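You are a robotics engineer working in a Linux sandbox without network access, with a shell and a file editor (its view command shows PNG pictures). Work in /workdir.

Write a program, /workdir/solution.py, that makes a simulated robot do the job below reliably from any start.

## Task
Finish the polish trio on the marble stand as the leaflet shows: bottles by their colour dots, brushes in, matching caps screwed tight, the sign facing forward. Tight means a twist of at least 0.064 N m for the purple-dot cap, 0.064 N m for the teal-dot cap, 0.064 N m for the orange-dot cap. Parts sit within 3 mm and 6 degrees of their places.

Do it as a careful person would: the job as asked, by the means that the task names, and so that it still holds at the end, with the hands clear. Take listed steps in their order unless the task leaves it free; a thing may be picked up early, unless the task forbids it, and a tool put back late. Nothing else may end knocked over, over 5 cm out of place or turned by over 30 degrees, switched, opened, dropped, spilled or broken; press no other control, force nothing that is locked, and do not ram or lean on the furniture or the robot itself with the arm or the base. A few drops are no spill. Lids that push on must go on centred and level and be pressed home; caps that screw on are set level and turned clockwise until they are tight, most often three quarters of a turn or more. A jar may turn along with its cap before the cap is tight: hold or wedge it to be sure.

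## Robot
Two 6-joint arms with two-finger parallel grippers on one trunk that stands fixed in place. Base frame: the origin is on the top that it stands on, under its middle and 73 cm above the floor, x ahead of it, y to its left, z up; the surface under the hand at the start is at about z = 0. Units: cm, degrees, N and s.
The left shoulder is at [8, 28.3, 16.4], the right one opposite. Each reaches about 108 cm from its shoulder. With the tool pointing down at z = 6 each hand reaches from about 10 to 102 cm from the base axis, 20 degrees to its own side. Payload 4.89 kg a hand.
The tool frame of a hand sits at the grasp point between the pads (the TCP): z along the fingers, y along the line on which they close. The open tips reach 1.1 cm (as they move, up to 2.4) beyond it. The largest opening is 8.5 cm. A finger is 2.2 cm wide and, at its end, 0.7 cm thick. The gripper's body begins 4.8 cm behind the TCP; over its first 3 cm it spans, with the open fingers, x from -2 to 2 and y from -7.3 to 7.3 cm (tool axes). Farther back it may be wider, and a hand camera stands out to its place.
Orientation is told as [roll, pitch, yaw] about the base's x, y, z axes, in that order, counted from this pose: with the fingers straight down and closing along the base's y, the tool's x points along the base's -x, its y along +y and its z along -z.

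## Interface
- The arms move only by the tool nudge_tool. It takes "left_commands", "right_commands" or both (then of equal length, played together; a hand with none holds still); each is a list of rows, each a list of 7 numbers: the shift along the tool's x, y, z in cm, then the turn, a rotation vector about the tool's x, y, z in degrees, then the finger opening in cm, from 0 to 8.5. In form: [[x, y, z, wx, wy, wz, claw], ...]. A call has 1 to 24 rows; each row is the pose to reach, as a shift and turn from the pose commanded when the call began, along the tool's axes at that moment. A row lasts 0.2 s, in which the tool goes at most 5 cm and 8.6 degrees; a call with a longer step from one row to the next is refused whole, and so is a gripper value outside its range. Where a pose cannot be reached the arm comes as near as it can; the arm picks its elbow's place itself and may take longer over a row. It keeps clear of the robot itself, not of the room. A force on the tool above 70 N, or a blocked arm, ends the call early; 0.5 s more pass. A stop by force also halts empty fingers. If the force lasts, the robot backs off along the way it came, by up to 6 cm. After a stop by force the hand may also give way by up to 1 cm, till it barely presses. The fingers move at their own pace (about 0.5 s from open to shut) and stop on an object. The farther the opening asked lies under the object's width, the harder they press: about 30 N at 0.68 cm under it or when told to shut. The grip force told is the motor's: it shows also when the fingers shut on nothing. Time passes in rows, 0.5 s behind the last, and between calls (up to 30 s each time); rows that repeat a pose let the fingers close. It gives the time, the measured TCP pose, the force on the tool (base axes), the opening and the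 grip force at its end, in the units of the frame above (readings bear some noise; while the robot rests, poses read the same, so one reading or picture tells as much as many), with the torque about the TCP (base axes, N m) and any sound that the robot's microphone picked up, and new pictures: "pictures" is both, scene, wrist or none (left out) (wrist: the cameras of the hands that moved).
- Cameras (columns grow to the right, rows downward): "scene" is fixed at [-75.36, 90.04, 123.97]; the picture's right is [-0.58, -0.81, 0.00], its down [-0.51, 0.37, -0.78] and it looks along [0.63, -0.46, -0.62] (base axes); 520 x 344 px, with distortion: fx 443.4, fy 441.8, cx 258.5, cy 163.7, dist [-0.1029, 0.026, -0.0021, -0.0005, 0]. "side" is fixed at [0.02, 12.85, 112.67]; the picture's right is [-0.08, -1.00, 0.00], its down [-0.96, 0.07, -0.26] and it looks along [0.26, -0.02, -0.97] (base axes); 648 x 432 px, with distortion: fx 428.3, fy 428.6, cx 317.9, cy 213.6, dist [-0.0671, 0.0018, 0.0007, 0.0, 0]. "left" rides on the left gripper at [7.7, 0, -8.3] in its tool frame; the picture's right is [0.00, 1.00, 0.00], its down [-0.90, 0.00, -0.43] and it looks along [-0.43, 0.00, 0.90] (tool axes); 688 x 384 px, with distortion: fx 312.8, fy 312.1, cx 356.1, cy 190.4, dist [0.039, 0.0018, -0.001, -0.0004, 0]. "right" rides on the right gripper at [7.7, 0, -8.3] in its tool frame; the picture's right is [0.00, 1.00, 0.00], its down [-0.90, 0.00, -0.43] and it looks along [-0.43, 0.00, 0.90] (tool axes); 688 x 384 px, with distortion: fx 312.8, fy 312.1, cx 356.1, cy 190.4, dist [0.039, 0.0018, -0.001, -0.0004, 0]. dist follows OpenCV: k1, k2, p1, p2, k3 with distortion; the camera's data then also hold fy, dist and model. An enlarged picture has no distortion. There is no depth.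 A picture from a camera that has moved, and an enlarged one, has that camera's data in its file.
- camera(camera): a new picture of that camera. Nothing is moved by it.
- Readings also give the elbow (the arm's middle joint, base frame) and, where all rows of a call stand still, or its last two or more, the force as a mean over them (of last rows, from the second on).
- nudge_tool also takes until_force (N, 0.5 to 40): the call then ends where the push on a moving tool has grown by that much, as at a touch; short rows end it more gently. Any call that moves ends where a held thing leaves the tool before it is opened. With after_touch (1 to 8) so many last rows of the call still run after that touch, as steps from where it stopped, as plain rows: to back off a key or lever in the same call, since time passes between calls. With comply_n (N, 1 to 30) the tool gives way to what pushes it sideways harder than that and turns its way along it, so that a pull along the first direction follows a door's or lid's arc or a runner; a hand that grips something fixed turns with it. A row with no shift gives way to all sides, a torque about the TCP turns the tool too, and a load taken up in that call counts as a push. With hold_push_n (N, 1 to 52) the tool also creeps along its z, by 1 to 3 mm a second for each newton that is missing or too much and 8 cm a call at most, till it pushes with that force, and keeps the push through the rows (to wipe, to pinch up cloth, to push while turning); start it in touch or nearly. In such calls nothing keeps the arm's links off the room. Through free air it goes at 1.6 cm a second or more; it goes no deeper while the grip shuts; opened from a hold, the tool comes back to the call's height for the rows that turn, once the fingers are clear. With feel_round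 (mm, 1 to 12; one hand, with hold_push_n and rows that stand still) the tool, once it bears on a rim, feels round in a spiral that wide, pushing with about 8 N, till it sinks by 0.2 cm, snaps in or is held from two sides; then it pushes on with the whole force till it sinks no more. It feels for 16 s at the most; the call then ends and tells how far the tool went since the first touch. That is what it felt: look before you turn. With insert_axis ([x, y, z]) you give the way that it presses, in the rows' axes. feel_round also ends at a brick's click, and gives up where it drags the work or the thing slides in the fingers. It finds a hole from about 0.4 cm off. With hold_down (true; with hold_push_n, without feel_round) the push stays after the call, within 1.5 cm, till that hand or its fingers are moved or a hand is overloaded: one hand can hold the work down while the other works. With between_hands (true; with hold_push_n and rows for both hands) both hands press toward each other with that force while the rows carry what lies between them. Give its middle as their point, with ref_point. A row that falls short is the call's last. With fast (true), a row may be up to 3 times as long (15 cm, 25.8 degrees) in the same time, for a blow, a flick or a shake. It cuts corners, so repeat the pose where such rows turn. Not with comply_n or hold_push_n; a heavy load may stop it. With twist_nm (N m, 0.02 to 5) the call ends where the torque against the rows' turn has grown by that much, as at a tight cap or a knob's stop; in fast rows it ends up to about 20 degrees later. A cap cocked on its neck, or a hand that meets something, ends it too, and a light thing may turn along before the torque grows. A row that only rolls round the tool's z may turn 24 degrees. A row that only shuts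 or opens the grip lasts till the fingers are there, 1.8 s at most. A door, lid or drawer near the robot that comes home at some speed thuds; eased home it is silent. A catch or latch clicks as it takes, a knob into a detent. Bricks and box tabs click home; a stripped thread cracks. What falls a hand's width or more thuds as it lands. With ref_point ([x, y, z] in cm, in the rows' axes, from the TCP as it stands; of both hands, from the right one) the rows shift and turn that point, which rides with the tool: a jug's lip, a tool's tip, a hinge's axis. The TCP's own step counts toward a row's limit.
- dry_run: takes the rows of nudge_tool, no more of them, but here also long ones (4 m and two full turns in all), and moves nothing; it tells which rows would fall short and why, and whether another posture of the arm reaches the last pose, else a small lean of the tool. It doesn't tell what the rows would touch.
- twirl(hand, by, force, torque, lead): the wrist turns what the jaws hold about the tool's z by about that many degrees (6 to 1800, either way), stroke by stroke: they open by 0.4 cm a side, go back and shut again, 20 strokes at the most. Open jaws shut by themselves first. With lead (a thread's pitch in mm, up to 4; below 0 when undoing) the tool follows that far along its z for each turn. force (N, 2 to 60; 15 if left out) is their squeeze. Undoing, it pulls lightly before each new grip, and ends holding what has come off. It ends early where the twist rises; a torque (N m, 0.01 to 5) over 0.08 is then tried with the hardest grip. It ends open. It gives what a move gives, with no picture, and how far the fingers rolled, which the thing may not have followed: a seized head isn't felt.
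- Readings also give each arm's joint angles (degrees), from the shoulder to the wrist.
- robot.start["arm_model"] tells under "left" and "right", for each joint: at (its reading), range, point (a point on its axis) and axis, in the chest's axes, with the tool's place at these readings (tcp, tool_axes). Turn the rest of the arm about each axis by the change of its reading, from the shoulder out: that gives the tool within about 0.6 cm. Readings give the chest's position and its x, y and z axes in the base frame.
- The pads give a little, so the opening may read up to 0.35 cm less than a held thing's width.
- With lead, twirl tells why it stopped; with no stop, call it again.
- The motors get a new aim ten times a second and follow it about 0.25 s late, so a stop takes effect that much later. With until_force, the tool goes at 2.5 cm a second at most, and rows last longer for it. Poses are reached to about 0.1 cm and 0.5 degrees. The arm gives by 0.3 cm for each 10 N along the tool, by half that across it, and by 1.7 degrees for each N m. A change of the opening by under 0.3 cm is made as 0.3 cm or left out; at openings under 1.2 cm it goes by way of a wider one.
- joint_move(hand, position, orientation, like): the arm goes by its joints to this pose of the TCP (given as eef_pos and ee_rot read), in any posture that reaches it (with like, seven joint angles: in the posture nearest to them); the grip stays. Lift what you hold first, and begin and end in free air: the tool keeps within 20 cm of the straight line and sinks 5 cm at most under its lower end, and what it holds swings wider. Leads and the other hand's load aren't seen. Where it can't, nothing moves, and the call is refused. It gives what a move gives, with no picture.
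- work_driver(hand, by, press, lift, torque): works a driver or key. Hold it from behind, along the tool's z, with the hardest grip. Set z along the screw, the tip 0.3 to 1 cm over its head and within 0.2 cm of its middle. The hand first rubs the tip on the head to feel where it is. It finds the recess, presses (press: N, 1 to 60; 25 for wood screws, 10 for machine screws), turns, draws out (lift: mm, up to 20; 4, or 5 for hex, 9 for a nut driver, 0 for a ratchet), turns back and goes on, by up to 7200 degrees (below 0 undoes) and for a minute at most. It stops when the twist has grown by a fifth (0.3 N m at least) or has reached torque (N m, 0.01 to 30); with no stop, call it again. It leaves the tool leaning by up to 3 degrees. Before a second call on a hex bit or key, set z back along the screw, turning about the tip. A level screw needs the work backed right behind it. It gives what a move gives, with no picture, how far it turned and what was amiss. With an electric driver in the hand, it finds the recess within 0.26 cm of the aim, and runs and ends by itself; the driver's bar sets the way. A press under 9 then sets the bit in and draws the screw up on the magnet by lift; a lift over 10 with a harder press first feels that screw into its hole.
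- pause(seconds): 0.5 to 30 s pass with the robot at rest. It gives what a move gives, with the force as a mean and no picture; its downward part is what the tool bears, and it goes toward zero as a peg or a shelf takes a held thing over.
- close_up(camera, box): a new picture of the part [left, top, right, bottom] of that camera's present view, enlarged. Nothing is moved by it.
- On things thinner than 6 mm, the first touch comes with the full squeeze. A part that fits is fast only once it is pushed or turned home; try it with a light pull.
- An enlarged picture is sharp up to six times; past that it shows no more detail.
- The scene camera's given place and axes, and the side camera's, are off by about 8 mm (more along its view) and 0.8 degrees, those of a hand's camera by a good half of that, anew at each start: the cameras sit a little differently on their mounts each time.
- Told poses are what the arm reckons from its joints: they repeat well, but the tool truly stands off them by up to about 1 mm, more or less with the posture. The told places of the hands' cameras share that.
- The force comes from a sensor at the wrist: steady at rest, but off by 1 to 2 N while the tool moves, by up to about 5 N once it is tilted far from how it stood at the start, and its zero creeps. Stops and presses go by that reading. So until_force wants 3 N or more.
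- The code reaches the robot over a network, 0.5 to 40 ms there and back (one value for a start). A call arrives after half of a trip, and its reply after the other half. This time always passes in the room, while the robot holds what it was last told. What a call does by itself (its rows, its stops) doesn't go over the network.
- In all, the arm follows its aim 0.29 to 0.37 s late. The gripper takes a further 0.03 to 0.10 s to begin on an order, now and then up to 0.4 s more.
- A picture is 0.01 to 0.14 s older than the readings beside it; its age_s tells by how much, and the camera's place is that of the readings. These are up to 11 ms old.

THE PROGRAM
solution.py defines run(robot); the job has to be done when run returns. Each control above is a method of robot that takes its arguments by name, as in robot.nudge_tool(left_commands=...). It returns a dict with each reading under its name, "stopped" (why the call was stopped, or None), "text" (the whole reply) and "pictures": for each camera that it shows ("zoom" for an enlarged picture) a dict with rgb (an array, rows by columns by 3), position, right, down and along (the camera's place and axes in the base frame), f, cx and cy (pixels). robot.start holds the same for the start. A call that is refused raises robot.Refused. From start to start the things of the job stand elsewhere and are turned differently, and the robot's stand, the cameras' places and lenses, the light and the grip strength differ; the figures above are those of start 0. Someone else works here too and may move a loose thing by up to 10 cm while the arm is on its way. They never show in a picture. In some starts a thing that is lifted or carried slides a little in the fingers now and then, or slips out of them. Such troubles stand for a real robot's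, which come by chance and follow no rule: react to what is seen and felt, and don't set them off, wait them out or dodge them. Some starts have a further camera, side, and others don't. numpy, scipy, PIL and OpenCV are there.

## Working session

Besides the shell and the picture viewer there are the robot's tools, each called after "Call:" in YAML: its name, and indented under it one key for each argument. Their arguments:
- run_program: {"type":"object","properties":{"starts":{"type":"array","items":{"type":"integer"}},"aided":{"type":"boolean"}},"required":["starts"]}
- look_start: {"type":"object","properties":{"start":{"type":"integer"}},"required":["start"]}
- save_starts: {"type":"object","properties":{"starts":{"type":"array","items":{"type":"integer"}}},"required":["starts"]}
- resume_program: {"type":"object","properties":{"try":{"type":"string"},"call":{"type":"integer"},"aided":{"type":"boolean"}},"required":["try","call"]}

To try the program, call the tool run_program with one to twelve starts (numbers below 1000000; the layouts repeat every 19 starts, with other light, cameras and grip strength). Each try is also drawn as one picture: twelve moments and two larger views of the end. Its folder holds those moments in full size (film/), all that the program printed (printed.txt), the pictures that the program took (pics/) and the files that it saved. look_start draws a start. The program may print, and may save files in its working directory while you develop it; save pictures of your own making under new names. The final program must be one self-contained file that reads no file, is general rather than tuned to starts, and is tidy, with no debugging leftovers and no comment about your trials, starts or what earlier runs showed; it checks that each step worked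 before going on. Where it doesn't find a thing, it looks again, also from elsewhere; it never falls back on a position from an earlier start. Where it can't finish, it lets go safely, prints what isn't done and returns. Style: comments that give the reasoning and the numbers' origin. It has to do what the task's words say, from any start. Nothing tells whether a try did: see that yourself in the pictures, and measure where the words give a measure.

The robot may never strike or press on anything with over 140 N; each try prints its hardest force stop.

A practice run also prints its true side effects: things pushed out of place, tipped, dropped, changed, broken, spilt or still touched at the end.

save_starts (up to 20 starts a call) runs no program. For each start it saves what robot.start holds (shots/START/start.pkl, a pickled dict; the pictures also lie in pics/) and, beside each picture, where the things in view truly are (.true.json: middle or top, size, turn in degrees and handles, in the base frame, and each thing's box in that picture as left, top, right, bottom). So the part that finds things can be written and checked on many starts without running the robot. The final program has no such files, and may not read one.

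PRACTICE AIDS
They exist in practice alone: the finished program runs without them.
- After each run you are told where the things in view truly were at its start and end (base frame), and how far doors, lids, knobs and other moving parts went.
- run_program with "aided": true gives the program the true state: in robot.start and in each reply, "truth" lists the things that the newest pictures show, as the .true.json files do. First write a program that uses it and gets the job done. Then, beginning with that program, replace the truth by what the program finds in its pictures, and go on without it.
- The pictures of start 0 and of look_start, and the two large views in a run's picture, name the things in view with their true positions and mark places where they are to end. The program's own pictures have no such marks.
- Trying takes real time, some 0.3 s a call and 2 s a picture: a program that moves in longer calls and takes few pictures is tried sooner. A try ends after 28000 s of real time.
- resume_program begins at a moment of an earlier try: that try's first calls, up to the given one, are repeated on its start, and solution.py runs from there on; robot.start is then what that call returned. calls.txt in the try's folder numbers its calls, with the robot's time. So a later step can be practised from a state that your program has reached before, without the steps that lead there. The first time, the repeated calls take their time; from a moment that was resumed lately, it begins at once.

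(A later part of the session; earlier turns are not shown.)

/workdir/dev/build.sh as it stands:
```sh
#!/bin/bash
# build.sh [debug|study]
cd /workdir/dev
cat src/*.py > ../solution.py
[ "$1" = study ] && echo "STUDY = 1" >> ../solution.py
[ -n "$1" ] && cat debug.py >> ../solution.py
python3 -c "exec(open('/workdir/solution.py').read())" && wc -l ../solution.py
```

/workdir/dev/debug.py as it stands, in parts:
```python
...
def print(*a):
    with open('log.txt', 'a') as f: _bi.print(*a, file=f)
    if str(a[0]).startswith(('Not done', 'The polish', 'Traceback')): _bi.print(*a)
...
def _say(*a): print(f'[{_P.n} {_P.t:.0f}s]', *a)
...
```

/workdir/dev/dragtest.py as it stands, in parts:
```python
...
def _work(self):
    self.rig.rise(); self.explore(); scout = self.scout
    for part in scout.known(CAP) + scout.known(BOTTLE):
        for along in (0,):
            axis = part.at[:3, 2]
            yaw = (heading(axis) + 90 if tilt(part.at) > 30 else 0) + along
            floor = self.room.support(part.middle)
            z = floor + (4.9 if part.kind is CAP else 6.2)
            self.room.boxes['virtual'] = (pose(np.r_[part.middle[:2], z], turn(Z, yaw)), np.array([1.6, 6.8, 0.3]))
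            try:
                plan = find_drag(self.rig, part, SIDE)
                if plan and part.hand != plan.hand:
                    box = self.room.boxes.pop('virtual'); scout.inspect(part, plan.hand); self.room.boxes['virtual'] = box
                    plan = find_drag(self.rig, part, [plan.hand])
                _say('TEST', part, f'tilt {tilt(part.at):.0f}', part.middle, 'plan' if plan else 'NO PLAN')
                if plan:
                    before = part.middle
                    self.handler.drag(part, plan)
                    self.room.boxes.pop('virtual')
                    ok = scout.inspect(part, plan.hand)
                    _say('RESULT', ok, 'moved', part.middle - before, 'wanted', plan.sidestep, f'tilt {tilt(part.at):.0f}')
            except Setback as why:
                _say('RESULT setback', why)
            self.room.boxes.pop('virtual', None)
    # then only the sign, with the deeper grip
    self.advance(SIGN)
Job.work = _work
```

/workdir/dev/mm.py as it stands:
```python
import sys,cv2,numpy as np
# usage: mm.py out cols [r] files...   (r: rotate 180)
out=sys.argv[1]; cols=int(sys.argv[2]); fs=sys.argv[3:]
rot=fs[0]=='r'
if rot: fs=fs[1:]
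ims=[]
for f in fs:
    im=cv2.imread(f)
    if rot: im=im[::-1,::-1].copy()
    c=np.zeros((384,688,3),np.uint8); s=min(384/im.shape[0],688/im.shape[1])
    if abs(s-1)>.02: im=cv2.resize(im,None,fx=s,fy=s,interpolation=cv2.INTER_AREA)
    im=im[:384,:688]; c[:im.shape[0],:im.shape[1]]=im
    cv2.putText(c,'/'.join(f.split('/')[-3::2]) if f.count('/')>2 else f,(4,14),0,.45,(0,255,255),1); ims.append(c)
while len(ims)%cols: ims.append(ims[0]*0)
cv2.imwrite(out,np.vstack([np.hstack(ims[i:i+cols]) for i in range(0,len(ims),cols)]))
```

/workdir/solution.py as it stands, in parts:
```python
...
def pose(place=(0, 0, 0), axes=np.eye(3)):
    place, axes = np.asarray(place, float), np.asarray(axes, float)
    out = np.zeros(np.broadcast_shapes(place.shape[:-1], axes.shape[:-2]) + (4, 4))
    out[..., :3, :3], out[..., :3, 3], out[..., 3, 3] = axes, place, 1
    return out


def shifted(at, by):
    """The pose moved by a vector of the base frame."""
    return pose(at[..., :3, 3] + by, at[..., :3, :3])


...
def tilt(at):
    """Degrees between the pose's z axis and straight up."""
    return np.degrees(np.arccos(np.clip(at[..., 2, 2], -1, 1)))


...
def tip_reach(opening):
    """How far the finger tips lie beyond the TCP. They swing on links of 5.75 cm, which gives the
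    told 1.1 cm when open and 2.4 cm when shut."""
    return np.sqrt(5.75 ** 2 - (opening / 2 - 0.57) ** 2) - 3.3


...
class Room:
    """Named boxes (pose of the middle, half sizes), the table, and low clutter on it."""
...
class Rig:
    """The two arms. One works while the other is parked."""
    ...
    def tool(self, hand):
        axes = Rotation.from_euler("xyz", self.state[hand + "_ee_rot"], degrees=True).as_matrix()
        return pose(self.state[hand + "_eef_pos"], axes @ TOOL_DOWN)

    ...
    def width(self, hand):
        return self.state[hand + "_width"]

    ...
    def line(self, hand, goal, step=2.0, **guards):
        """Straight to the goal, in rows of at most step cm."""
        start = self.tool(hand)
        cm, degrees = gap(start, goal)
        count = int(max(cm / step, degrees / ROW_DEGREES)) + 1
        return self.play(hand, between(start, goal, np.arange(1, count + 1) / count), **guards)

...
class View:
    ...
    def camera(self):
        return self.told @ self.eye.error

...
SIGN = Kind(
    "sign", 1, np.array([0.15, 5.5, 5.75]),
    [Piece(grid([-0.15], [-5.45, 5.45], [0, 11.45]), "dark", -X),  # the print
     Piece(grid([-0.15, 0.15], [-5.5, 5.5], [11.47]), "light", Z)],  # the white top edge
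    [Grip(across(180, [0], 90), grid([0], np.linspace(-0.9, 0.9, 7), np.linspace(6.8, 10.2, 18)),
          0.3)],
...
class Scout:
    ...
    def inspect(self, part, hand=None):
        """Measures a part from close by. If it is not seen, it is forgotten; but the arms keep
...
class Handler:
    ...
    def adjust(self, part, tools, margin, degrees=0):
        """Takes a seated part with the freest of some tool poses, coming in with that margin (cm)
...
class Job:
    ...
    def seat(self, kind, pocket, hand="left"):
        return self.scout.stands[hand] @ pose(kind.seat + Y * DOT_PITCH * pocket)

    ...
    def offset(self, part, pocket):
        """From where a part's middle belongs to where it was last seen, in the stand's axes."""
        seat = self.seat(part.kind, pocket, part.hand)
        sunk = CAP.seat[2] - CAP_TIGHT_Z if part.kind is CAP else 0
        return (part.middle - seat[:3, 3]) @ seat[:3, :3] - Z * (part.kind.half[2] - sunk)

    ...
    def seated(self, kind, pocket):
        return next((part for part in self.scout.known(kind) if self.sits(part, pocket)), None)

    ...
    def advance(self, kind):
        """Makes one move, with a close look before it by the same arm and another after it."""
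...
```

```bash
cd /workdir; python3 - <<'E'
p='dev/dragtest.py'; s=open(p).read()
s=s.replace("    self.advance(SIGN)\n","""    self.advance(SIGN)
    for depth in (9.0, 6.7, 9.0, 6.7, 9.0, 6.7, 9.0):
        sign = self.seated(SIGN, 0)
        if not sign: break
        grip = SIGN.grips[0]
        self.handler.adjust(sign, self.seat(SIGN, 0, sign.hand) @ pose(Z * (depth + tip_reach(grip.width)), grip.axes), 1.3)
        scout.inspect(sign, sign.hand); _say('RESULT depth', depth, 'tilt', round(float(tilt(sign.at)), 1), self.offset(sign, 0))
""")
open(p,'w').write(s)
E
dev/build.sh debug; cat dev/dragtest.py >> solution.py; python3 -c "exec(open('solution.py').read())"
```

```text
2174 ../solution.py
```

Call:
run_program:
  starts: [13,12,17]
  aided: true

```text
start 13: the program ran to its end; ended at 685 s after 301 calls; force stops 0; side effects: none; picture: runs/030_start13/film.png
truly, at the start (base frame, cm): open polish bottle middle [27.1, 9.5, 3.3], turned 105.0 degrees; polish brush middle [37.6, -20.4, 4.4], turned -91.0 degrees; open polish bottle middle [29.8, 26.9, 1.5], turned -26.0 degrees; polish brush middle [37.5, -24.6, 4.4], turned -91.0 degrees; open polish bottle middle [16.7, 14.4, 1.5], turned 53.0 degrees; polish brush middle [37.5, -28.8, 4.4], turned -91.0 degrees; header sign middle [37.0, 15.7, 6.4], turned -95.0 degrees; purple-dot cap middle [34.5, -20.6, 1.6], turned 169.0 degrees; teal-dot cap middle [15.1, -25.9, 1.0], turned 52.0 degrees; orange-dot cap middle [30.2, -26.3, 1.6], turned -46.0 degrees; leaflet middle [56.4, -16.3, 13.3], turned -86.0 degrees; leaflet middle [58.4, 56.5, 13.3], turned -90.0 degrees; brush rack middle [32.5, -24.5, 2.9], turned -91.0 degrees; swatch stick middle [39.9, 34.8,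 1.8], turned -89.0 degrees; marble bottle stand middle [31.0, -5.0, 1.4], turned -90.0 degrees; knurled knob middle [38.5, 47.5, 0.7], turned -90.0 degrees
truly, at the end (base frame, cm): open polish bottle middle [22.5, 6.0, 1.5], turned -84.0 degrees; polish brush middle [37.6, -20.4, 4.4], turned -91.0 degrees; open polish bottle middle [30.3, 30.1, 1.5], turned -13.0 degrees; polish brush middle [37.5, -24.6, 4.4], turned -91.0 degrees; open polish bottle middle [16.4, 19.1, 1.5], turned 58.0 degrees; polish brush middle [37.5, -28.8, 4.4], turned -91.0 degrees; header sign middle [33.4, -5.0, 7.1], turned -90.0 degrees; purple-dot cap middle [34.5, -20.6, 1.6], turned 169.0 degrees; teal-dot cap middle [16.3, -25.4, 1.0], turned -48.0 degrees; orange-dot cap middle [30.2, -26.3, 1.6], turned -46.0 degrees
Not done: the teal bottle; the orange bottle; the purple bottle; the brush for the teal bottle; the brush for the orange bottle; the brush for the purple bottle; the cap for the teal bottle; the cap for the orange bottle; the cap for the purple bottle; straightening the teal bottle; straightening the orange bottle; straightening the purple bottle; standing the sign upright

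start 12: the program ran to its end; ended at 645 s after 297 calls; force stops 0; side effects: none; picture: runs/030_start12/film.png
truly, at the start (base frame, cm): open polish bottle middle [33.5, 6.4, 2.5], turned 100.0 degrees; polish brush middle [39.3, -20.4, 4.4], turned -92.0 degrees; open polish bottle middle [34.0, 23.1, 3.3], turned -8.0 degrees; polish brush middle [39.1, -24.6, 4.4], turned -92.0 degrees; open polish bottle middle [26.3, 11.4, 3.3], turned -43.0 degrees; polish brush middle [39.0, -28.8, 4.4], turned -92.0 degrees; header sign middle [40.6, 14.8, 6.4], turned -103.0 degrees; purple-dot cap middle [31.8, -19.8, 2.5], turned -92.0 degrees; teal-dot cap middle [19.4, -14.6, 1.0], turned -64.0 degrees; orange-dot cap middle [14.5, -29.1, 1.0], turned 24.0 degrees; leaflet middle [58.4, 56.5, 13.3], turned -90.0 degrees; knurled knob middle [38.5, 47.5, 0.7], turned -90.0 degrees; swatch stick middle [39.9, 34.8, 1.8], turned -89.0 degrees; leaflet middle [59.3, 4.3, 13.3], turned -93.0 degrees; swatch stick middle [36.3, 34.8, 1.8], turned -90.0 degrees; swatch stick middle [32.6, 34.8, 1.8], turned -91.0 degrees
truly, at the end (base frame, cm): open polish bottle middle [33.6, 6.4, 2.5], turned 89.0 degrees; polish brush middle [39.3, -20.4, 4.4], turned -92.0 degrees; open polish bottle middle [28.5, 23.0, 3.3], turned -6.0 degrees; polish brush middle [39.1, -24.6, 4.4], turned -92.0 degrees; open polish bottle middle [23.8, 11.3, 3.3], turned -44.0 degrees; polish brush middle [39.0, -28.8, 4.4], turned -92.0 degrees; header sign middle [33.9, -5.0, 7.2], turned -90.0 degrees; purple-dot cap middle [27.3, -18.0, 2.5], turned -92.0 degrees; teal-dot cap middle [19.4, -14.6, 1.0], turned -64.0 degrees; orange-dot cap middle [13.7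, -30.1, 1.0], turned 127.0 degrees
Not done: the teal bottle; the orange bottle; the purple bottle; the brush for the teal bottle; the brush for the orange bottle; the brush for the purple bottle; the cap for the teal bottle; the cap for the orange bottle; the cap for the purple bottle; straightening the teal bottle; straightening the orange bottle; straightening the purple bottle

start 17: the program ran to its end; ended at 564 s after 230 calls; force stops 0; side effects: none; picture: runs/030_start17/film.png
truly, at the start (base frame, cm): open polish bottle middle [28.6, 4.7, 3.3], turned -135.0 degrees; open polish bottle middle [27.4, 14.6, 3.3], turned -103.0 degrees; polish brush middle [28.9, -35.7, 4.4], turned -118.0 degrees; open polish bottle middle [12.4, 3.6, 1.5], turned -109.0 degrees; polish brush middle [26.9, -39.4, 4.4], turned -118.0 degrees; header sign middle [34.8, 9.5, 6.4], turned -97.0 degrees; purple-dot cap middle [30.2, -21.6, 1.0], turned -149.0 degrees; teal-dot cap middle [10.5, -24.1, 1.0], turned 152.0 degrees; orange-dot cap middle [13.7, -33.0, 1.6], turned -80.0 degrees; leaflet middle [55.0, -10.9, 13.3], turned -87.0 degrees; leaflet middle [53.4, 51.5, 13.3], turned -90.0 degrees; marble bottle stand middle [26.0, -10.0, 1.4], turned -90.0 degrees; swatch stick middle [34.9, 29.8, 1.8], turned -89.0 degrees; brush rack middle [24.5, -33.3, 2.9], turned -118.0 degrees; swatch stick middle [31.3, 29.8, 1.8], turned -90.0 degrees; knurled knob middle [33.5, 42.5, 0.7], turned -90.0 degrees
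truly, at the end (base frame, cm): open polish bottle middle [29.3, 4.7, 3.3], turned -133.0 degrees; polish brush middle [30.9, -32.0, 4.4], turned -118.0 degrees; open polish bottle middle [27.5, 14.6, 3.3], turned -102.0 degrees; polish brush middle [28.9, -35.7, 4.4], turned -118.0 degrees; open polish bottle middle [12.5, 9.5, 1.5], turned -107.0 degrees; polish brush middle [26.9, -39.4, 4.4], turned -118.0 degrees; header sign middle [34.8, 9.1, 7.4], turned -98.0 degrees; purple-dot cap middle [30.2, -21.6, 1.0], turned -149.0 degrees; teal-dot cap middle [5.0, -21.7, 1.0], turned 151.0 degrees; orange-dot cap middle [12.7, -33.2, 1.5], turned 163.0 degrees
Not done: the teal bottle; the orange bottle; the purple bottle; the brush for the teal bottle; the brush for the orange bottle; the brush for the purple bottle; the cap for the teal bottle; the cap for the orange bottle; the cap for the purple bottle; straightening the teal bottle; straightening the orange bottle; straightening the purple bottle; the sign; standing the sign upright
```

```bash
cd /workdir; for s in 13 12 17; do echo == $s; sed -n '/TEST/,$p' runs/030_start$s/log.txt | grep -v "choose\|follow\|ADJUST" | sed 's/TRUE [a-z -]* d=/T/' | cut -c1-210; done
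```

```text
== 13
[101 196s] TEST purple cap tilt 91 [ 34.6  -20.65   1.65] NO PLAN
[109 223s]    fit teal cap n=3 q=0.88 mid=[ 15.14 -26.03   1.  ] tilt=90 yaw=-128.0 0.7s T[-0.04  0.13  0.  ] yaw 52.0 tilt 90
[109 223s] TEST teal cap tilt 90 [ 15.14 -26.03   1.  ] plan
[109 223s] DRAG teal cap right lean 45 open 4.5 by [-4.24  4.24  0.  ]
[112 233s]    stays True off=0.13 q=0.97 T[-0.04  0.13  0.  ] yaw 52.0 tilt 90
[124 290s]    fit teal cap n=3 q=0.30 mid=[ 13.4  -23.68   2.58] tilt=116 yaw=114.4 0.7s T[ 2.9  -1.72 -1.58] yaw -48.0 tilt 90
[124 290s] RESULT False moved [-4.23  4.18 -0.03] wanted [-4.24  4.24  0.  ] tilt 90
[124 290s] TEST orange cap tilt 91 [ 30.25 -26.32   1.56] NO PLAN
[124 290s] TEST purple bottle tilt 0 [27.15  9.44  3.22] plan
[124 290s] DRAG purple bottle left lean 45 open 4.0 by [-5.  0.  0.]
[129 334s]    stays True off=0.05 q=0.99 T[-0.05  0.06  0.08] yaw 105.0 tilt 0
[140 356s]    fit purple bottle n=3 q=0.98 mid=[22.44  5.93  1.42] tilt=88 yaw=-138.2 1.0s T[0.06 0.07 0.08] yaw -84.0 tilt 90
[140 356s] RESULT True moved [-4.72 -3.51 -1.81] wanted [-5.  0.  0.] tilt 88
[140 356s] TEST teal bottle tilt 89 [29.82 26.84  1.61] NO PLAN
[140 356s] TEST orange bottle tilt 91 [16.79 14.37  1.56] plan
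[140 356s] DRAG orange bottle right lean 30 open 6.0 by [0. 6. 0.]
[145 401s]    stays True off=0.05 q=1.00 T[-0.09  0.03 -0.06] yaw 53.0 tilt 90
[150 416s] RESULT setback dragging ended early: stopped in row 18 (right hand): the force on the tool changed by as much as was asked; the commanded pose now lies on the row's line, as far along as the tool got
[158 433s]    fit sign n=3 q=0.49 mid=[36.81 17.21  6.62] tilt=13 yaw=-5.1 0.4s T[-0.21  0.99 -0.22] yaw -103.0 tilt 0
[160 435s]    fit sign n=4 q=0.47 mid=[36.62 17.15  6.31] tilt=6 yaw=-6.1 0.4s T[-0.02  1.05  0.09] yaw -103.0 tilt 0
[162 438s]    fit sign n=5 q=0.84 mid=[36.62 18.12  6.28] tilt=0 yaw=-12.6 0.5s T[-0.02  0.08  0.12] yaw -103.0 tilt 0
[164 440s] MOVE sign -> seat left score=5.05 lean 0/0 open 2.3 grasp [0.   0.   9.13] target [33.93 -5.11  1.35]
[167 446s]    stays True off=0.06 q=0.62 T[-0.02  0.08  0.12] yaw -103.0 tilt 0
[180 476s]    lowered short=-0.04 force=[-0.2, -0.1, 0.7]
[188 487s]    fit sign n=3 q=0.94 mid=[33.94 -4.98  7.09] tilt=0 yaw=-0.1 0.3s T[-0.04 -0.02  0.11] yaw -90.0 tilt 0
[204 515s]    fit sign n=3 q=0.88 mid=[33.46 -4.99  7.08] tilt=5 yaw=-0.0 0.3s T[-0.06 -0.01  0.02] yaw -90.0 tilt 5
[204 515s] RESULT depth 9.0 tilt 5.4 [-0.47  0.12 -0.01]
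[220 542s]    fit sign n=3 q=0.93 mid=[33.99 -4.99  7.03] tilt=1 yaw=-0.1 0.4s T[0.01 0.09 0.17] yaw -90.0 tilt 0
[220 542s] RESULT depth 6.7 tilt 0.7 [ 0.06  0.12 -0.07]
[236 570s]    fit sign n=3 q=0.92 mid=[33.95 -4.98  7.09] tilt=0 yaw=-0.4 0.3s T[-0.05  0.08  0.11] yaw -90.0 tilt 0
[236 570s] RESULT depth 9.0 tilt 0.3 [ 0.02  0.13 -0.01]
[252 597s]    fit sign n=3 q=0.94 mid=[33.97 -4.98  7.08] tilt=0 yaw=-0.3 0.3s T[-0.07  0.08  0.12] yaw -90.0 tilt 0
[252 597s] RESULT depth 6.7 tilt 0.2 [ 0.04  0.13 -0.01]
[268 625s]    fit sign n=3 q=0.87 mid=[33.42 -5.08  7.15] tilt=6 yaw=-0.0 0.3s T[-0.02  0.08 -0.05] yaw -90.0 tilt 5
[268 625s] RESULT depth 9.0 tilt 5.6 [-0.52  0.03  0.05]
[284 652s]    fit sign n=3 q=0.95 mid=[34.45 -5.07  7.07] tilt=5 yaw=-0.1 0.3s T[-0.05  0.07  0.03] yaw -90.0 tilt 5
[284 652s] RESULT depth 6.7 tilt 5.3 [ 0.52  0.04 -0.02]
[300 680s]    fit sign n=3 q=0.87 mid=[33.46 -5.03  7.08] tilt=5 yaw=-0.1 0.4s T[-0.06  0.03  0.02] yaw -90.0 tilt 5
[300 680s] RESULT depth 9.0 tilt 5.3 [-0.48  0.08 -0.02]
Not done: the teal bottle; the orange bottle; the purple bottle; the brush for the teal bottle; the brush for the orange bottle; the brush for the purple bottle; the cap for the teal bottle; the cap for the ora
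[301 685s] END cpu 258
== 12
[79 136s] TEST purple cap tilt 0 [ 31.82 -19.88   2.56] plan
[79 136s] DRAG purple cap left lean 45 open 2.7 by [-4.62  1.91  0.  ]
[82 145s]    stays True off=0.05 q=0.85 T[-0.02  0.08 -0.06] yaw -92.0 tilt 0
[93 170s]    fit purple cap n=3 q=0.82 mid=[ 27.3  -18.05   2.58] tilt=0 yaw=0.0 0.9s T[ 0.    0.05 -0.08] yaw -92.0 tilt 0
[93 170s] RESULT True moved [-4.52  1.83  0.02] wanted [-4.62  1.91  0.  ] tilt 0
[100 190s]    fit orange cap n=3 q=0.91 mid=[ 14.55 -29.16   0.99] tilt=90 yaw=-156.3 0.8s T[-0.05  0.06  0.01] yaw 24.0 tilt 90
[100 190s] TEST orange cap tilt 90 [ 14.55 -29.16   0.99] plan
[100 190s] DRAG orange cap right lean 45 open 4.5 by [-2.3   5.54  0.  ]
[104 203s]    stays True off=0.05 q=1.00 T[-0.05  0.06  0.01] yaw 24.0 tilt 90
[115 230s]    fit orange cap n=3 q=0.04 mid=[  9.26 -27.69  -1.87] tilt=137 yaw=-46.4 0.7s T[ 4.44 -2.41  2.87] yaw 127.0 tilt 90
[115 230s] RESULT False moved [-2.27  5.54  0.04] wanted [-2.3   5.54  0.  ] tilt 90
[115 230s] TEST teal cap tilt 90 [ 19.45 -14.71   1.05] NO PLAN
[115 230s] TEST purple bottle tilt 64 [33.48  6.36  2.52] NO PLAN
[121 271s]    fit teal bottle n=3 q=0.94 mid=[34.02 23.13  3.26] tilt=0 yaw=172.3 1.1s T[-0.02 -0.03  0.04] yaw -8.0 tilt 0
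[121 271s] TEST teal bottle tilt 0 [34.02 23.13  3.26] plan
[121 271s] DRAG teal bottle right lean 45 open 3.8 by [-5.5  0.   0. ]
[124 290s]    stays True off=0.01 q=0.97 T[-0.02 -0.03  0.04] yaw -8.0 tilt 0
[135 316s]    fit teal bottle n=3 q=0.97 mid=[28.47 23.05  3.3 ] tilt=0 yaw=83.2 1.0s T[ 0.03 -0.05  0.  ] yaw -6.0 tilt 0
[135 316s] RESULT True moved [-5.55 -0.08  0.04] wanted [-5.5  0.   0. ] tilt 0
[135 316s] TEST orange bottle tilt 0 [26.26 11.3   3.28] plan
[135 316s] DRAG orange bottle left lean 60 open 4.5 by [-2.5  0.   0. ]
[141 364s]    stays True off=0.07 q=0.98 T[0.04 0.1  0.02] yaw -43.0 tilt 0
[152 388s]    fit orange bottle n=3 q=0.96 mid=[23.83 11.28  3.27] tilt=0 yaw=-134.4 1.1s T[-0.03  0.02  0.03] yaw -44.0 tilt 0
[152 388s] RESULT True moved [-2.43 -0.02 -0.01] wanted [-2.5  0.   0. ] tilt 0
[160 410s]    fit sign n=3 q=0.98 mid=[40.6  14.8   6.31] tilt=0 yaw=-13.0 0.4s T[-0.    0.    0.09] yaw -103.0 tilt 0
[162 413s] MOVE sign -> seat right score=5.06 lean 0/0 open 2.3 grasp [0.   0.   9.13] target [33.93 -5.01  1.45]
[165 418s]    stays True off=0.04 q=0.45 T[-0.    0.    0.09] yaw -103.0 tilt 0
[178 447s]    lowered short=-0.12 force=[-0.1, 0.7, -0.1]
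[186 458s]    fit sign n=3 q=0.95 mid=[34.   -4.95  7.16] tilt=0 yaw=-0.1 0.4s T[-0.1  -0.05  0.04] yaw -90.0 tilt 0
[202 483s]    fit sign n=3 q=0.95 mid=[33.94 -5.02  7.16] tilt=0 yaw=-0.0 0.3s T[-0.04  0.02  0.04] yaw -90.0 tilt 0
[202 483s] RESULT depth 9.0 tilt 0.2 [ 0.02 -0.01 -0.05]
[216 508s]    fit sign n=3 q=0.95 mid=[33.98 -5.03  7.12] tilt=0 yaw=-0.0 0.3s T[-0.08  0.03  0.08] yaw -90.0 tilt 0
[216 508s] RESULT depth 6.7 tilt 0.2 [ 0.06 -0.02 -0.08]
[232 534s]    fit sign n=3 q=0.95 mid=[34.39 -4.96  7.18] tilt=5 yaw=0.2 0.3s T[ 0.01 -0.04 -0.08] yaw -90.0 tilt 5
[232 534s] RESULT depth 9.0 tilt 5.2 [ 0.46  0.04 -0.03]
[248 560s]    fit sign n=3 q=0.92 mid=[33.92 -5.    7.12] tilt=0 yaw=-0.1 0.3s T[-0.02 -0.    0.08] yaw -90.0 tilt 0
[248 560s] RESULT depth 6.7 tilt 0.0 [-0.01  0.01 -0.08]
[264 588s]    fit sign n=3 q=0.94 mid=[33.98 -4.92  7.2 ] tilt=1 yaw=0.2 0.3s T[-0.08  0.02  0.  ] yaw -90.0 tilt 0
[264 588s] RESULT depth 9.0 tilt 0.5 [ 0.05  0.08 -0.01]
[280 614s]    fit sign n=3 q=0.93 mid=[33.98 -4.96  7.16] tilt=0 yaw=0.1 0.4s T[-0.08  0.06  0.04] yaw -90.0 tilt 0
[280 614s] RESULT depth 6.7 tilt 0.2 [ 0.06  0.04 -0.04]
[296 640s]    fit sign n=3 q=0.94 mid=[33.92 -5.04  7.19] tilt=0 yaw=-0.1 0.3s T[-0.02  0.04  0.01] yaw -90.0 tilt 0
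[296 640s] RESULT depth 9.0 tilt 0.3 [-0.   -0.03 -0.02]
Not done: the teal bottle; the orange bottle; the purple bottle; the brush for the teal bottle; the brush for the orange bottle; the brush for the purple bottle; the cap for the teal bottle; the cap for the ora
[297 644s] END cpu 121
== 17
[104 209s] TEST purple cap tilt 90 [ 30.29 -21.55   1.  ] NO PLAN
[112 235s]    fit teal cap n=3 q=0.85 mid=[ 10.55 -24.03   1.06] tilt=90 yaw=-118.7 0.7s T[-0.05 -0.07 -0.06] yaw 152.0 tilt 90
[112 235s] TEST teal cap tilt 90 [ 10.55 -24.03   1.06] plan
[112 235s] DRAG teal cap right lean 45 open 4.4 by [-5.54  2.3   0.  ]
[115 241s]    stays True off=0.02 q=1.00 T[-0.05 -0.07 -0.06] yaw 152.0 tilt 90
[126 274s]    fit teal cap n=3 q=0.97 mid=[  5.07 -21.65   1.05] tilt=90 yaw=-119.6 0.7s T[-0.07 -0.05 -0.05] yaw 151.0 tilt 90
[126 274s] RESULT True moved [-5.48  2.38 -0.  ] wanted [-5.54  2.3   0.  ] tilt 90
[132 287s]    fit cap n=3 q=0.94 mid=[ 13.76 -32.91   1.66] tilt=91 yaw=9.8 0.7s T[-0.06 -0.09 -0.06] yaw -80.0 tilt 90
[134 292s]    fit cap n=4 q=0.96 mid=[ 13.74 -32.92   1.66] tilt=90 yaw=10.0 0.6s T[-0.04 -0.08 -0.06] yaw -80.0 tilt 90
[137 299s]    fit orange cap n=5 q=0.93 mid=[ 13.75 -32.91   1.66] tilt=90 yaw=9.7 0.9s T[-0.05 -0.09 -0.06] yaw -80.0 tilt 90
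[137 299s] TEST orange cap tilt 90 [ 13.75 -32.91   1.66] plan
[137 299s] DRAG orange cap right lean 60 open 4.6 by [4.24 4.24 0.  ]
[140 310s]    stays True off=0.07 q=0.99 T[-0.05 -0.09 -0.06] yaw -80.0 tilt 90
   [141] NOTE right hand out of reach, approached as far as the arm can: row 23 (row 23: the arm would meet the robot's body; short by 0.6 cm and 0.0 degrees)
[151 336s]    fit orange cap n=3 q=0.20 mid=[ 14.35 -30.96   4.17] tilt=136 yaw=59.3 0.7s T[-1.65 -2.24 -2.67] yaw 163.0 tilt 107
[151 336s] RESULT False moved [4.28 4.25 0.01] wanted [4.24 4.24 0.  ] tilt 90
[151 336s] TEST purple bottle tilt 0 [28.64  4.75  3.26] plan
[151 336s] DRAG purple bottle left lean 30 open 4.2 by [-5.5  0.   0. ]
[156 356s]    stays True off=0.06 q=1.00 T[-0.04 -0.05  0.04] yaw -135.0 tilt 0
[167 382s]    fit purple bottle n=3 q=0.09 mid=[23.88  3.76  3.87] tilt=0 yaw=-9.6 1.1s T[ 5.42  1.04 -0.57] yaw -133.0 tilt 0
[167 382s] RESULT False moved [-5.52  0.03 -0.05] wanted [-5.5  0.   0. ] tilt 0
[167 382s] TEST teal bottle tilt 0 [27.5  14.67  3.27] plan
[167 382s] DRAG teal bottle left lean 60 open 4.0 by [-5.5  0.   0. ]
[170 414s]    stays True off=0.08 q=0.95 T[-0.1  -0.07  0.03] yaw -103.0 tilt 0
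   [171] NOTE left hand out of reach, approached as far as the arm can: row 15 (row 15: the arm would meet the robot's body; short by 0.4 cm and 0.0 degrees)
   [173] NOTE left hand out of reach, approached as far as the arm can: row 2 (row 2: the arm would meet the robot's body; short by 0.5 cm and 0.0 degrees)
[181 436s]    fit teal bottle n=3 q=0.97 mid=[27.53 14.61  3.26] tilt=0 yaw=167.1 1.0s T[-0.13 -0.01  0.04] yaw -102.0 tilt 0
[181 436s] RESULT True moved [ 0.03 -0.06 -0.01] wanted [-5.5  0.   0. ] tilt 0
[189 472s]    fit orange bottle n=3 q=0.98 mid=[12.43  3.63  1.45] tilt=90 yaw=-96.5 1.0s T[-0.03 -0.03  0.05] yaw -109.0 tilt 90
[189 472s] TEST orange bottle tilt 90 [12.43  3.63  1.45] plan
[189 472s] DRAG orange bottle right lean 60 open 6.2 by [0. 6. 0.]
[192 486s]    stays True off=0.06 q=0.99 T[-0.03 -0.03  0.05] yaw -109.0 tilt 90
[203 515s]    fit orange bottle n=3 q=0.95 mid=[12.45  9.52  1.42] tilt=91 yaw=-32.2 0.9s T[ 0.05 -0.02  0.08] yaw -107.0 tilt 90
[203 515s] RESULT True moved [ 0.02  5.89 -0.03] wanted [0. 6. 0.] tilt 91
[209 524s]    fit sign n=3 q=0.96 mid=[34.82  9.53  6.33] tilt=0 yaw=-7.4 0.4s T[-0.02 -0.03  0.07] yaw -97.0 tilt 0
[211 527s] MOVE sign -> seat right score=5.07 lean 0/0 open 2.3 grasp [0.   0.   9.13] target [28.96 -9.97  1.39]
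[214 532s]    stays True off=0.26 q=0.32 T[-0.02 -0.03  0.07] yaw -97.0 tilt 0
   [221] nudge_tool stopped: stopped in row 5 (right hand): the held thing left the tool; the commanded pose is now the measured one
   [221] NOTE stopped in row 5 (right hand): the held thing left the tool; the commanded pose is now the measured one
[229 558s]    fit sign n=3 q=0.97 mid=[34.86  9.11  7.31] tilt=12 yaw=-7.9 0.4s T[-0.06 -0.01  0.09] yaw -98.0 tilt 12
Stopping: the sign: the arm did not arrive: stopped in row 5 (right hand): the held thing left the tool; the commanded pose is now the measured one
Not done: the teal bottle; the orange bottle; the purple bottle; the brush for the teal bottle; the brush for the orange bottle; the brush for the purple bottle; the cap for the teal bottle; the cap for the ora
[230 564s] END cpu 108
```

```bash
cd /workdir; sed -n '209,230p' runs/030_start17/calls.txt; P=runs/030_start17/pics; ls $P | grep png | tail -8; python3 dev/mm.py dev/a.png 2 $(ls $P/*.png | tail -4)
```

```text
209 523.7 s close_up
210 526.7 s nudge_tool
211 526.7 s close_up
212 528.3 s nudge_tool
213 532.2 s nudge_tool
214 532.2 s close_up
215 537.8 s nudge_tool
216 538.6 s nudge_tool
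217 539.5 s nudge_tool
218 540.4 s nudge_tool
219 541.7 s nudge_tool
220 545.8 s nudge_tool
221 547.3 s nudge_tool
222 548.6 s nudge_tool
223 550.7 s nudge_tool
224 553.2 s nudge_tool
225 553.2 s close_up
226 556.6 s nudge_tool
227 556.6 s close_up
228 558.5 s nudge_tool
229 558.5 s close_up
230 564.1 s nudge_tool
246_zoom.png
248_zoom.png
250_zoom.png
252_zoom.png
255_zoom.png
267_zoom.png
269_zoom.png
271_zoom.png
```

View /workdir/dev/a.png

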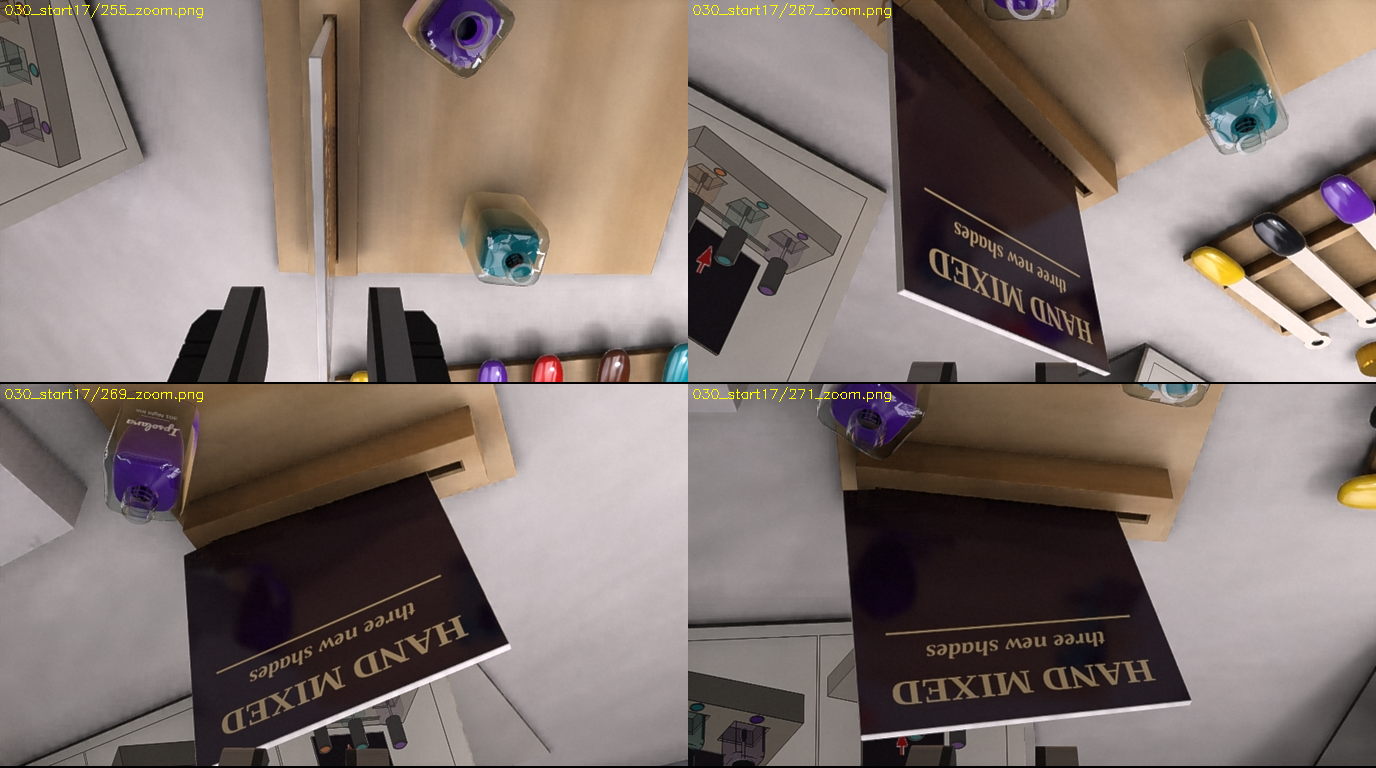

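```bash
cd /workdir; dev/build.sh; cat >> solution.py <<'E'

def run(robot):
    np.set_printoptions(precision=2, suppress=True)
    rig = Rig(robot, Room()); rig.asked['right'] = 0
    def tell(w):
        r = robot.camera(camera='right')
        t = [t for t in r.get('truth', []) if 'sign' in t['name'] and 'header' in t['name']]
        print(w, 'tool', rig.tool('right')[:3, 3], 'w', rig.width('right'), 'grip', rig.state['right_grasp_force'], 'F', rig.state['right_force'], t and (t[0]['centre'], t[0].get('tilt')))
    tell('resumed')
    print(rig.line('right', shifted(rig.tool('right'), Z * 0.01), 0.5)); tell('still')
E
python3 -c "exec(open('solution.py').read())"
```

```text
2063 ../solution.py
```

Call:
resume_program:
  try: "030_start17"
  call: 220
  aided: true

```text
start 17: the program ran to its end; ended at 547 s after 3 calls; force stops 0; side effects: trio sign is still touched; picture: runs/031_start17/film.png
truly, at the start (base frame, cm): open polish bottle middle [28.6, 4.7, 3.3], turned -135.0 degrees; open polish bottle middle [27.4, 14.6, 3.3], turned -103.0 degrees; polish brush middle [28.9, -35.7, 4.4], turned -118.0 degrees; open polish bottle middle [12.4, 3.6, 1.5], turned -109.0 degrees; polish brush middle [26.9, -39.4, 4.4], turned -118.0 degrees; header sign middle [34.8, 9.5, 6.4], turned -97.0 degrees; purple-dot cap middle [30.2, -21.6, 1.0], turned -149.0 degrees; teal-dot cap middle [10.5, -24.1, 1.0], turned 152.0 degrees; orange-dot cap middle [13.7, -33.0, 1.6], turned -80.0 degrees; leaflet middle [55.0, -10.9, 13.3], turned -87.0 degrees; leaflet middle [53.4, 51.5, 13.3], turned -90.0 degrees; marble bottle stand middle [26.0, -10.0, 1.4], turned -90.0 degrees; swatch stick middle [34.9, 29.8, 1.8], turned -89.0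 degrees; brush rack middle [24.5, -33.3, 2.9], turned -118.0 degrees; swatch stick middle [31.3, 29.8, 1.8], turned -90.0 degrees; knurled knob middle [33.5, 42.5, 0.7], turned -90.0 degrees
truly, at the end (base frame, cm): open polish bottle middle [29.3, 4.7, 3.3], turned -133.0 degrees; open polish bottle middle [27.5, 14.6, 3.3], turned -102.0 degrees; polish brush middle [28.9, -35.7, 4.4], turned -118.0 degrees; open polish bottle middle [12.5, 9.5, 1.5], turned -107.0 degrees; polish brush middle [26.9, -39.4, 4.4], turned -118.0 degrees; header sign middle [34.9, 9.4, 14.3], turned -98.0 degrees; purple-dot cap middle [30.2, -21.6, 1.0], turned -149.0 degrees; teal-dot cap middle [5.0, -21.7, 1.0], turned 151.0 degrees; orange-dot cap middle [12.7, -33.2, 1.5], turned 163.0 degrees; bottle board middle [28.0, 10.3, 1.3], turned -97.0 degrees; swatch stick middle [34.9, 29.8, 1.8], turned -89.0 degrees; swatch stick middle [31.3, 29.8, 1.8], turned -90.0 degrees; swatch stick middle [27.6, 29.8, 1.8], turned -91.0 degrees; marble bottle stand middle [26.0, -10.0, 1.4], turned -90.0 degrees; swatch stick middle [24.4, 29.8, 1.8], turned -89.0 degrees; stick rest middle [26.0, 30.0, 0.8], turned -90.0 degrees
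resumed tool [34.82  9.53 17.72] w 0.29 grip 29.7 F [0.3, 0.3, -0.6] ([34.9, 9.4, 14.3], 1)
None
still tool [34.82  9.53 17.7 ] w 0.29 grip 30.0 F [0.4, 0.1, -0.9] ([34.9, 9.4, 14.3], 1)
```

```bash
cd /workdir; grep -l "" runs/*/printed.txt | wc -l; grep -H "left the tool\|has slipped\|thud" runs/*/printed.txt runs/*/log.txt | grep -v "^runs/024" | cut -c1-200; echo; grep -H "Trying" runs/02[56]*/printed.txt | grep -v "no cap is in" | cut -c6-170; ls runs/030_start17/film
```

```text
72
runs/023_start33/log.txt:   [825] nudge_tool stopped: stopped in row 5 (right hand): the held thing left the tool; the commanded pose is now the measured one
runs/023_start33/log.txt:   [825] NOTE stopped in row 5 (right hand): the held thing left the tool; the commanded pose is now the measured one
runs/030_start17/log.txt:   [221] nudge_tool stopped: stopped in row 5 (right hand): the held thing left the tool; the commanded pose is now the measured one
runs/030_start17/log.txt:   [221] NOTE stopped in row 5 (right hand): the held thing left the tool; the commanded pose is now the measured one
runs/030_start17/log.txt:Stopping: the sign: the arm did not arrive: stopped in row 5 (right hand): the held thing left the tool; the commanded pose is now the measured one

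025_start1007/printed.txt:Trying again: the orange cap is gone: the fingers shut to 1.28 cm, not 1.96 cm
025_start1013/printed.txt:Trying again: the sign: it does not sit in its place
025_start1015/printed.txt:Trying again: the purple cap: the arm fell short
025_start1015/printed.txt:Trying again: the teal cap is gone: the fingers shut to 1.28 cm, not 1.96 cm
025_start1016/printed.txt:Trying again: the orange cap is gone: it is no longer where it was
025_start1020/printed.txt:Trying again: the purple cap: it is no longer where it was
025_start1020/printed.txt:Trying again: the purple cap: the arm fell short
025_start1022/printed.txt:Trying again: the teal cap: nudge_tool was refused: row 1 steps farther than a row can; nothing moved
025_start1023/printed.txt:Trying again: the cap is gone: it is no longer where it was
025_start1024/printed.txt:Trying again: the teal bottle is gone: it is no longer where it was
026_start1010/printed.txt:Trying again: the teal bottle: it came to rest 1.7 cm too high
026_start1010/printed.txt:Trying again: the purple cap is gone: the fingers shut to 1.33 cm, not 1.96 cm
026_start1014/printed.txt:Trying again: the teal cap: it is no longer where it was
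026_start1021/printed.txt:Trying again: the teal bottle is gone: the fingers shut to 2.2 cm, not 2.9 cm
026_start1025/printed.txt:Trying again: the teal cap: no free way
00_0s.png
01_26s.png
02_50s.png
03_77s.png
04_104s.png
05_131s.png
06_155s.png
07_206s.png
08_270s.png
09_346s.png
10_456s.png
11_564s.png
```

```bash
cd /workdir; grep -n -B14 -A14 "\[825\] nudge" runs/023_start33/log.txt | sed 's/TRUE [a-z -]* d=/T/' | cut -c1-200; grep -h "truly, at the end" -r runs/023_start33/*.txt | head -1 | cut -c1-300
```

```text
169-[770 1753s]    fit brush n=5 q=0.53 mid=[30.27  0.74  4.63] tilt=0 yaw=0.0 0.9s T[-0.27 -0.64  0.67] yaw -57.0 tilt 0
170-[776 1762s]    fit sign n=3 q=0.16 mid=[41.94 19.29  6.3 ] tilt=3 yaw=-3.6 0.3s T[ -7.54 -19.19   1.5 ] yaw -89.0 tilt 9
171-[782 1773s]    fit sign n=3 q=0.10 mid=[42.01 19.85  6.18] tilt=8 yaw=174.1 0.2s T[ -7.61 -19.75   1.62] yaw -89.0 tilt 9
172-[782 1773s] searched sign []
173-[788 1785s]    fit teal bottle n=3 q=0.50 mid=[22.77 35.07  1.63] tilt=70 yaw=139.0 1.0s T[  7.23 -29.47   2.47] yaw 92.0 tilt 0
174-[794 1797s]    fit teal bottle n=3 q=0.74 mid=[29.9   0.01  4.03] tilt=0 yaw=-1.3 1.3s T[ 0.1  -0.01  0.07] yaw 90.0 tilt 0
175-[796 1802s]    fit teal bottle n=4 q=0.50 mid=[29.9  -0.03  3.64] tilt=0 yaw=0.8 1.5s T[0.2  0.03 0.56] yaw 90.0 tilt 1
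176-[796 1802s] searched bottle ['purple bottle', 'orange bottle']
177-[802 1815s]    fit cap n=3 q=0.43 mid=[30.9  35.12  0.95] tilt=88 yaw=91.5 0.7s T[ -0.9  -29.52   6.55] yaw -114.0 tilt 0
178-[808 1824s]    fit cap n=3 q=0.34 mid=[23.25 35.1   0.86] tilt=97 yaw=85.1 0.8s T[  6.75 -29.5    6.64] yaw -114.0 tilt 0
179-[814 1833s]    fit cap n=3 q=0.53 mid=[27.57 35.28  1.89] tilt=85 yaw=86.8 0.7s T[  2.43 -29.68   5.61] yaw -114.0 tilt 0
180-[816 1837s]    fit cap n=4 q=0.53 mid=[27.49 35.33  1.77] tilt=87 yaw=88.1 0.8s T[  2.51 -29.73   5.73] yaw -114.0 tilt 0
181-[818 1841s]    fit cap n=5 q=0.45 mid=[27.51 35.33  1.78] tilt=87 yaw=88.1 1.1s T[  2.49 -29.73   5.72] yaw -114.0 tilt 0
182-[824 1851s]    fit purple cap n=3 q=0.34 mid=[31.89  0.45  6.38] tilt=61 yaw=-136.4 0.9s T[-2.39 -5.75  1.12] yaw 4.0 tilt 0
183:   [825] nudge_tool stopped: stopped in row 5 (right hand): the held thing left the tool; the commanded pose is now the measured one
184-   [825] NOTE stopped in row 5 (right hand): the held thing left the tool; the commanded pose is now the measured one
185-[831 1862s]    fit cap n=3 q=0.38 mid=[26.79 35.21  0.84] tilt=70 yaw=50.8 0.8s T[ -1.99 -38.01   6.66] yaw -47.0 tilt 0
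186-[840 1886s]    fit cap n=3 q=0.46 mid=[27.42 54.07  0.72] tilt=102 yaw=13.7 0.7s T[ -2.62 -56.87   6.78] yaw -47.0 tilt 0
187-[840 1886s] searched cap ['purple cap', 'orange cap']
188-[840 1886s] searched brush ['brush', 'brush', 'brush']
189-Trying again: no bottle is in reach
190-[857 1913s] survey 8
191-[859 1916s]    follow right calls=2 moved=[-0.   -0.08] yaw 68.67 TRUE d=[0.08 0.06] yaw -21.0
192-[859 1916s] stand ['orange', 'teal', 'purple'] {'right': (array([30.32, -3.96,  0.03]), np.float64(68.67)), 'left': (array([30.3 , -3.93,  0.  ]), np.float64(68.86))}
193-[865 1926s]    fit purple cap n=3 q=0.75 mid=[24.77 -2.8   7.58] tilt=0 yaw=0.0 0.9s T[ 0.03  0.   -0.08] yaw -47.0 tilt 0
194-[867 1929s]    fit purple cap n=4 q=0.79 mid=[24.77 -2.82  7.58] tilt=0 yaw=0.0 0.9s T[ 0.03  0.02 -0.08] yaw -47.0 tilt 0
195-[873 1939s]    fit orange cap n=3 q=0.45 mid=[35.15 -6.91  7.56] tilt=0 yaw=0.0 1.0s T[ 0.15  0.01 -0.06] yaw -13.0 tilt 0
196-[879 1950s]    fit orange bottle n=3 q=0.84 mid=[35.32 -6.81  3.34] tilt=0 yaw=53.7 1.2s T[-0.02 -0.09  0.76] yaw -22.0 tilt 0
197-[885 1961s]    fit brush n=3 q=0.48 mid=[34.49 -7.12  5.88] tilt=0 yaw=0.0 0.5s T[ 0.71  0.32 -0.58] yaw 21.0 tilt 0
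```

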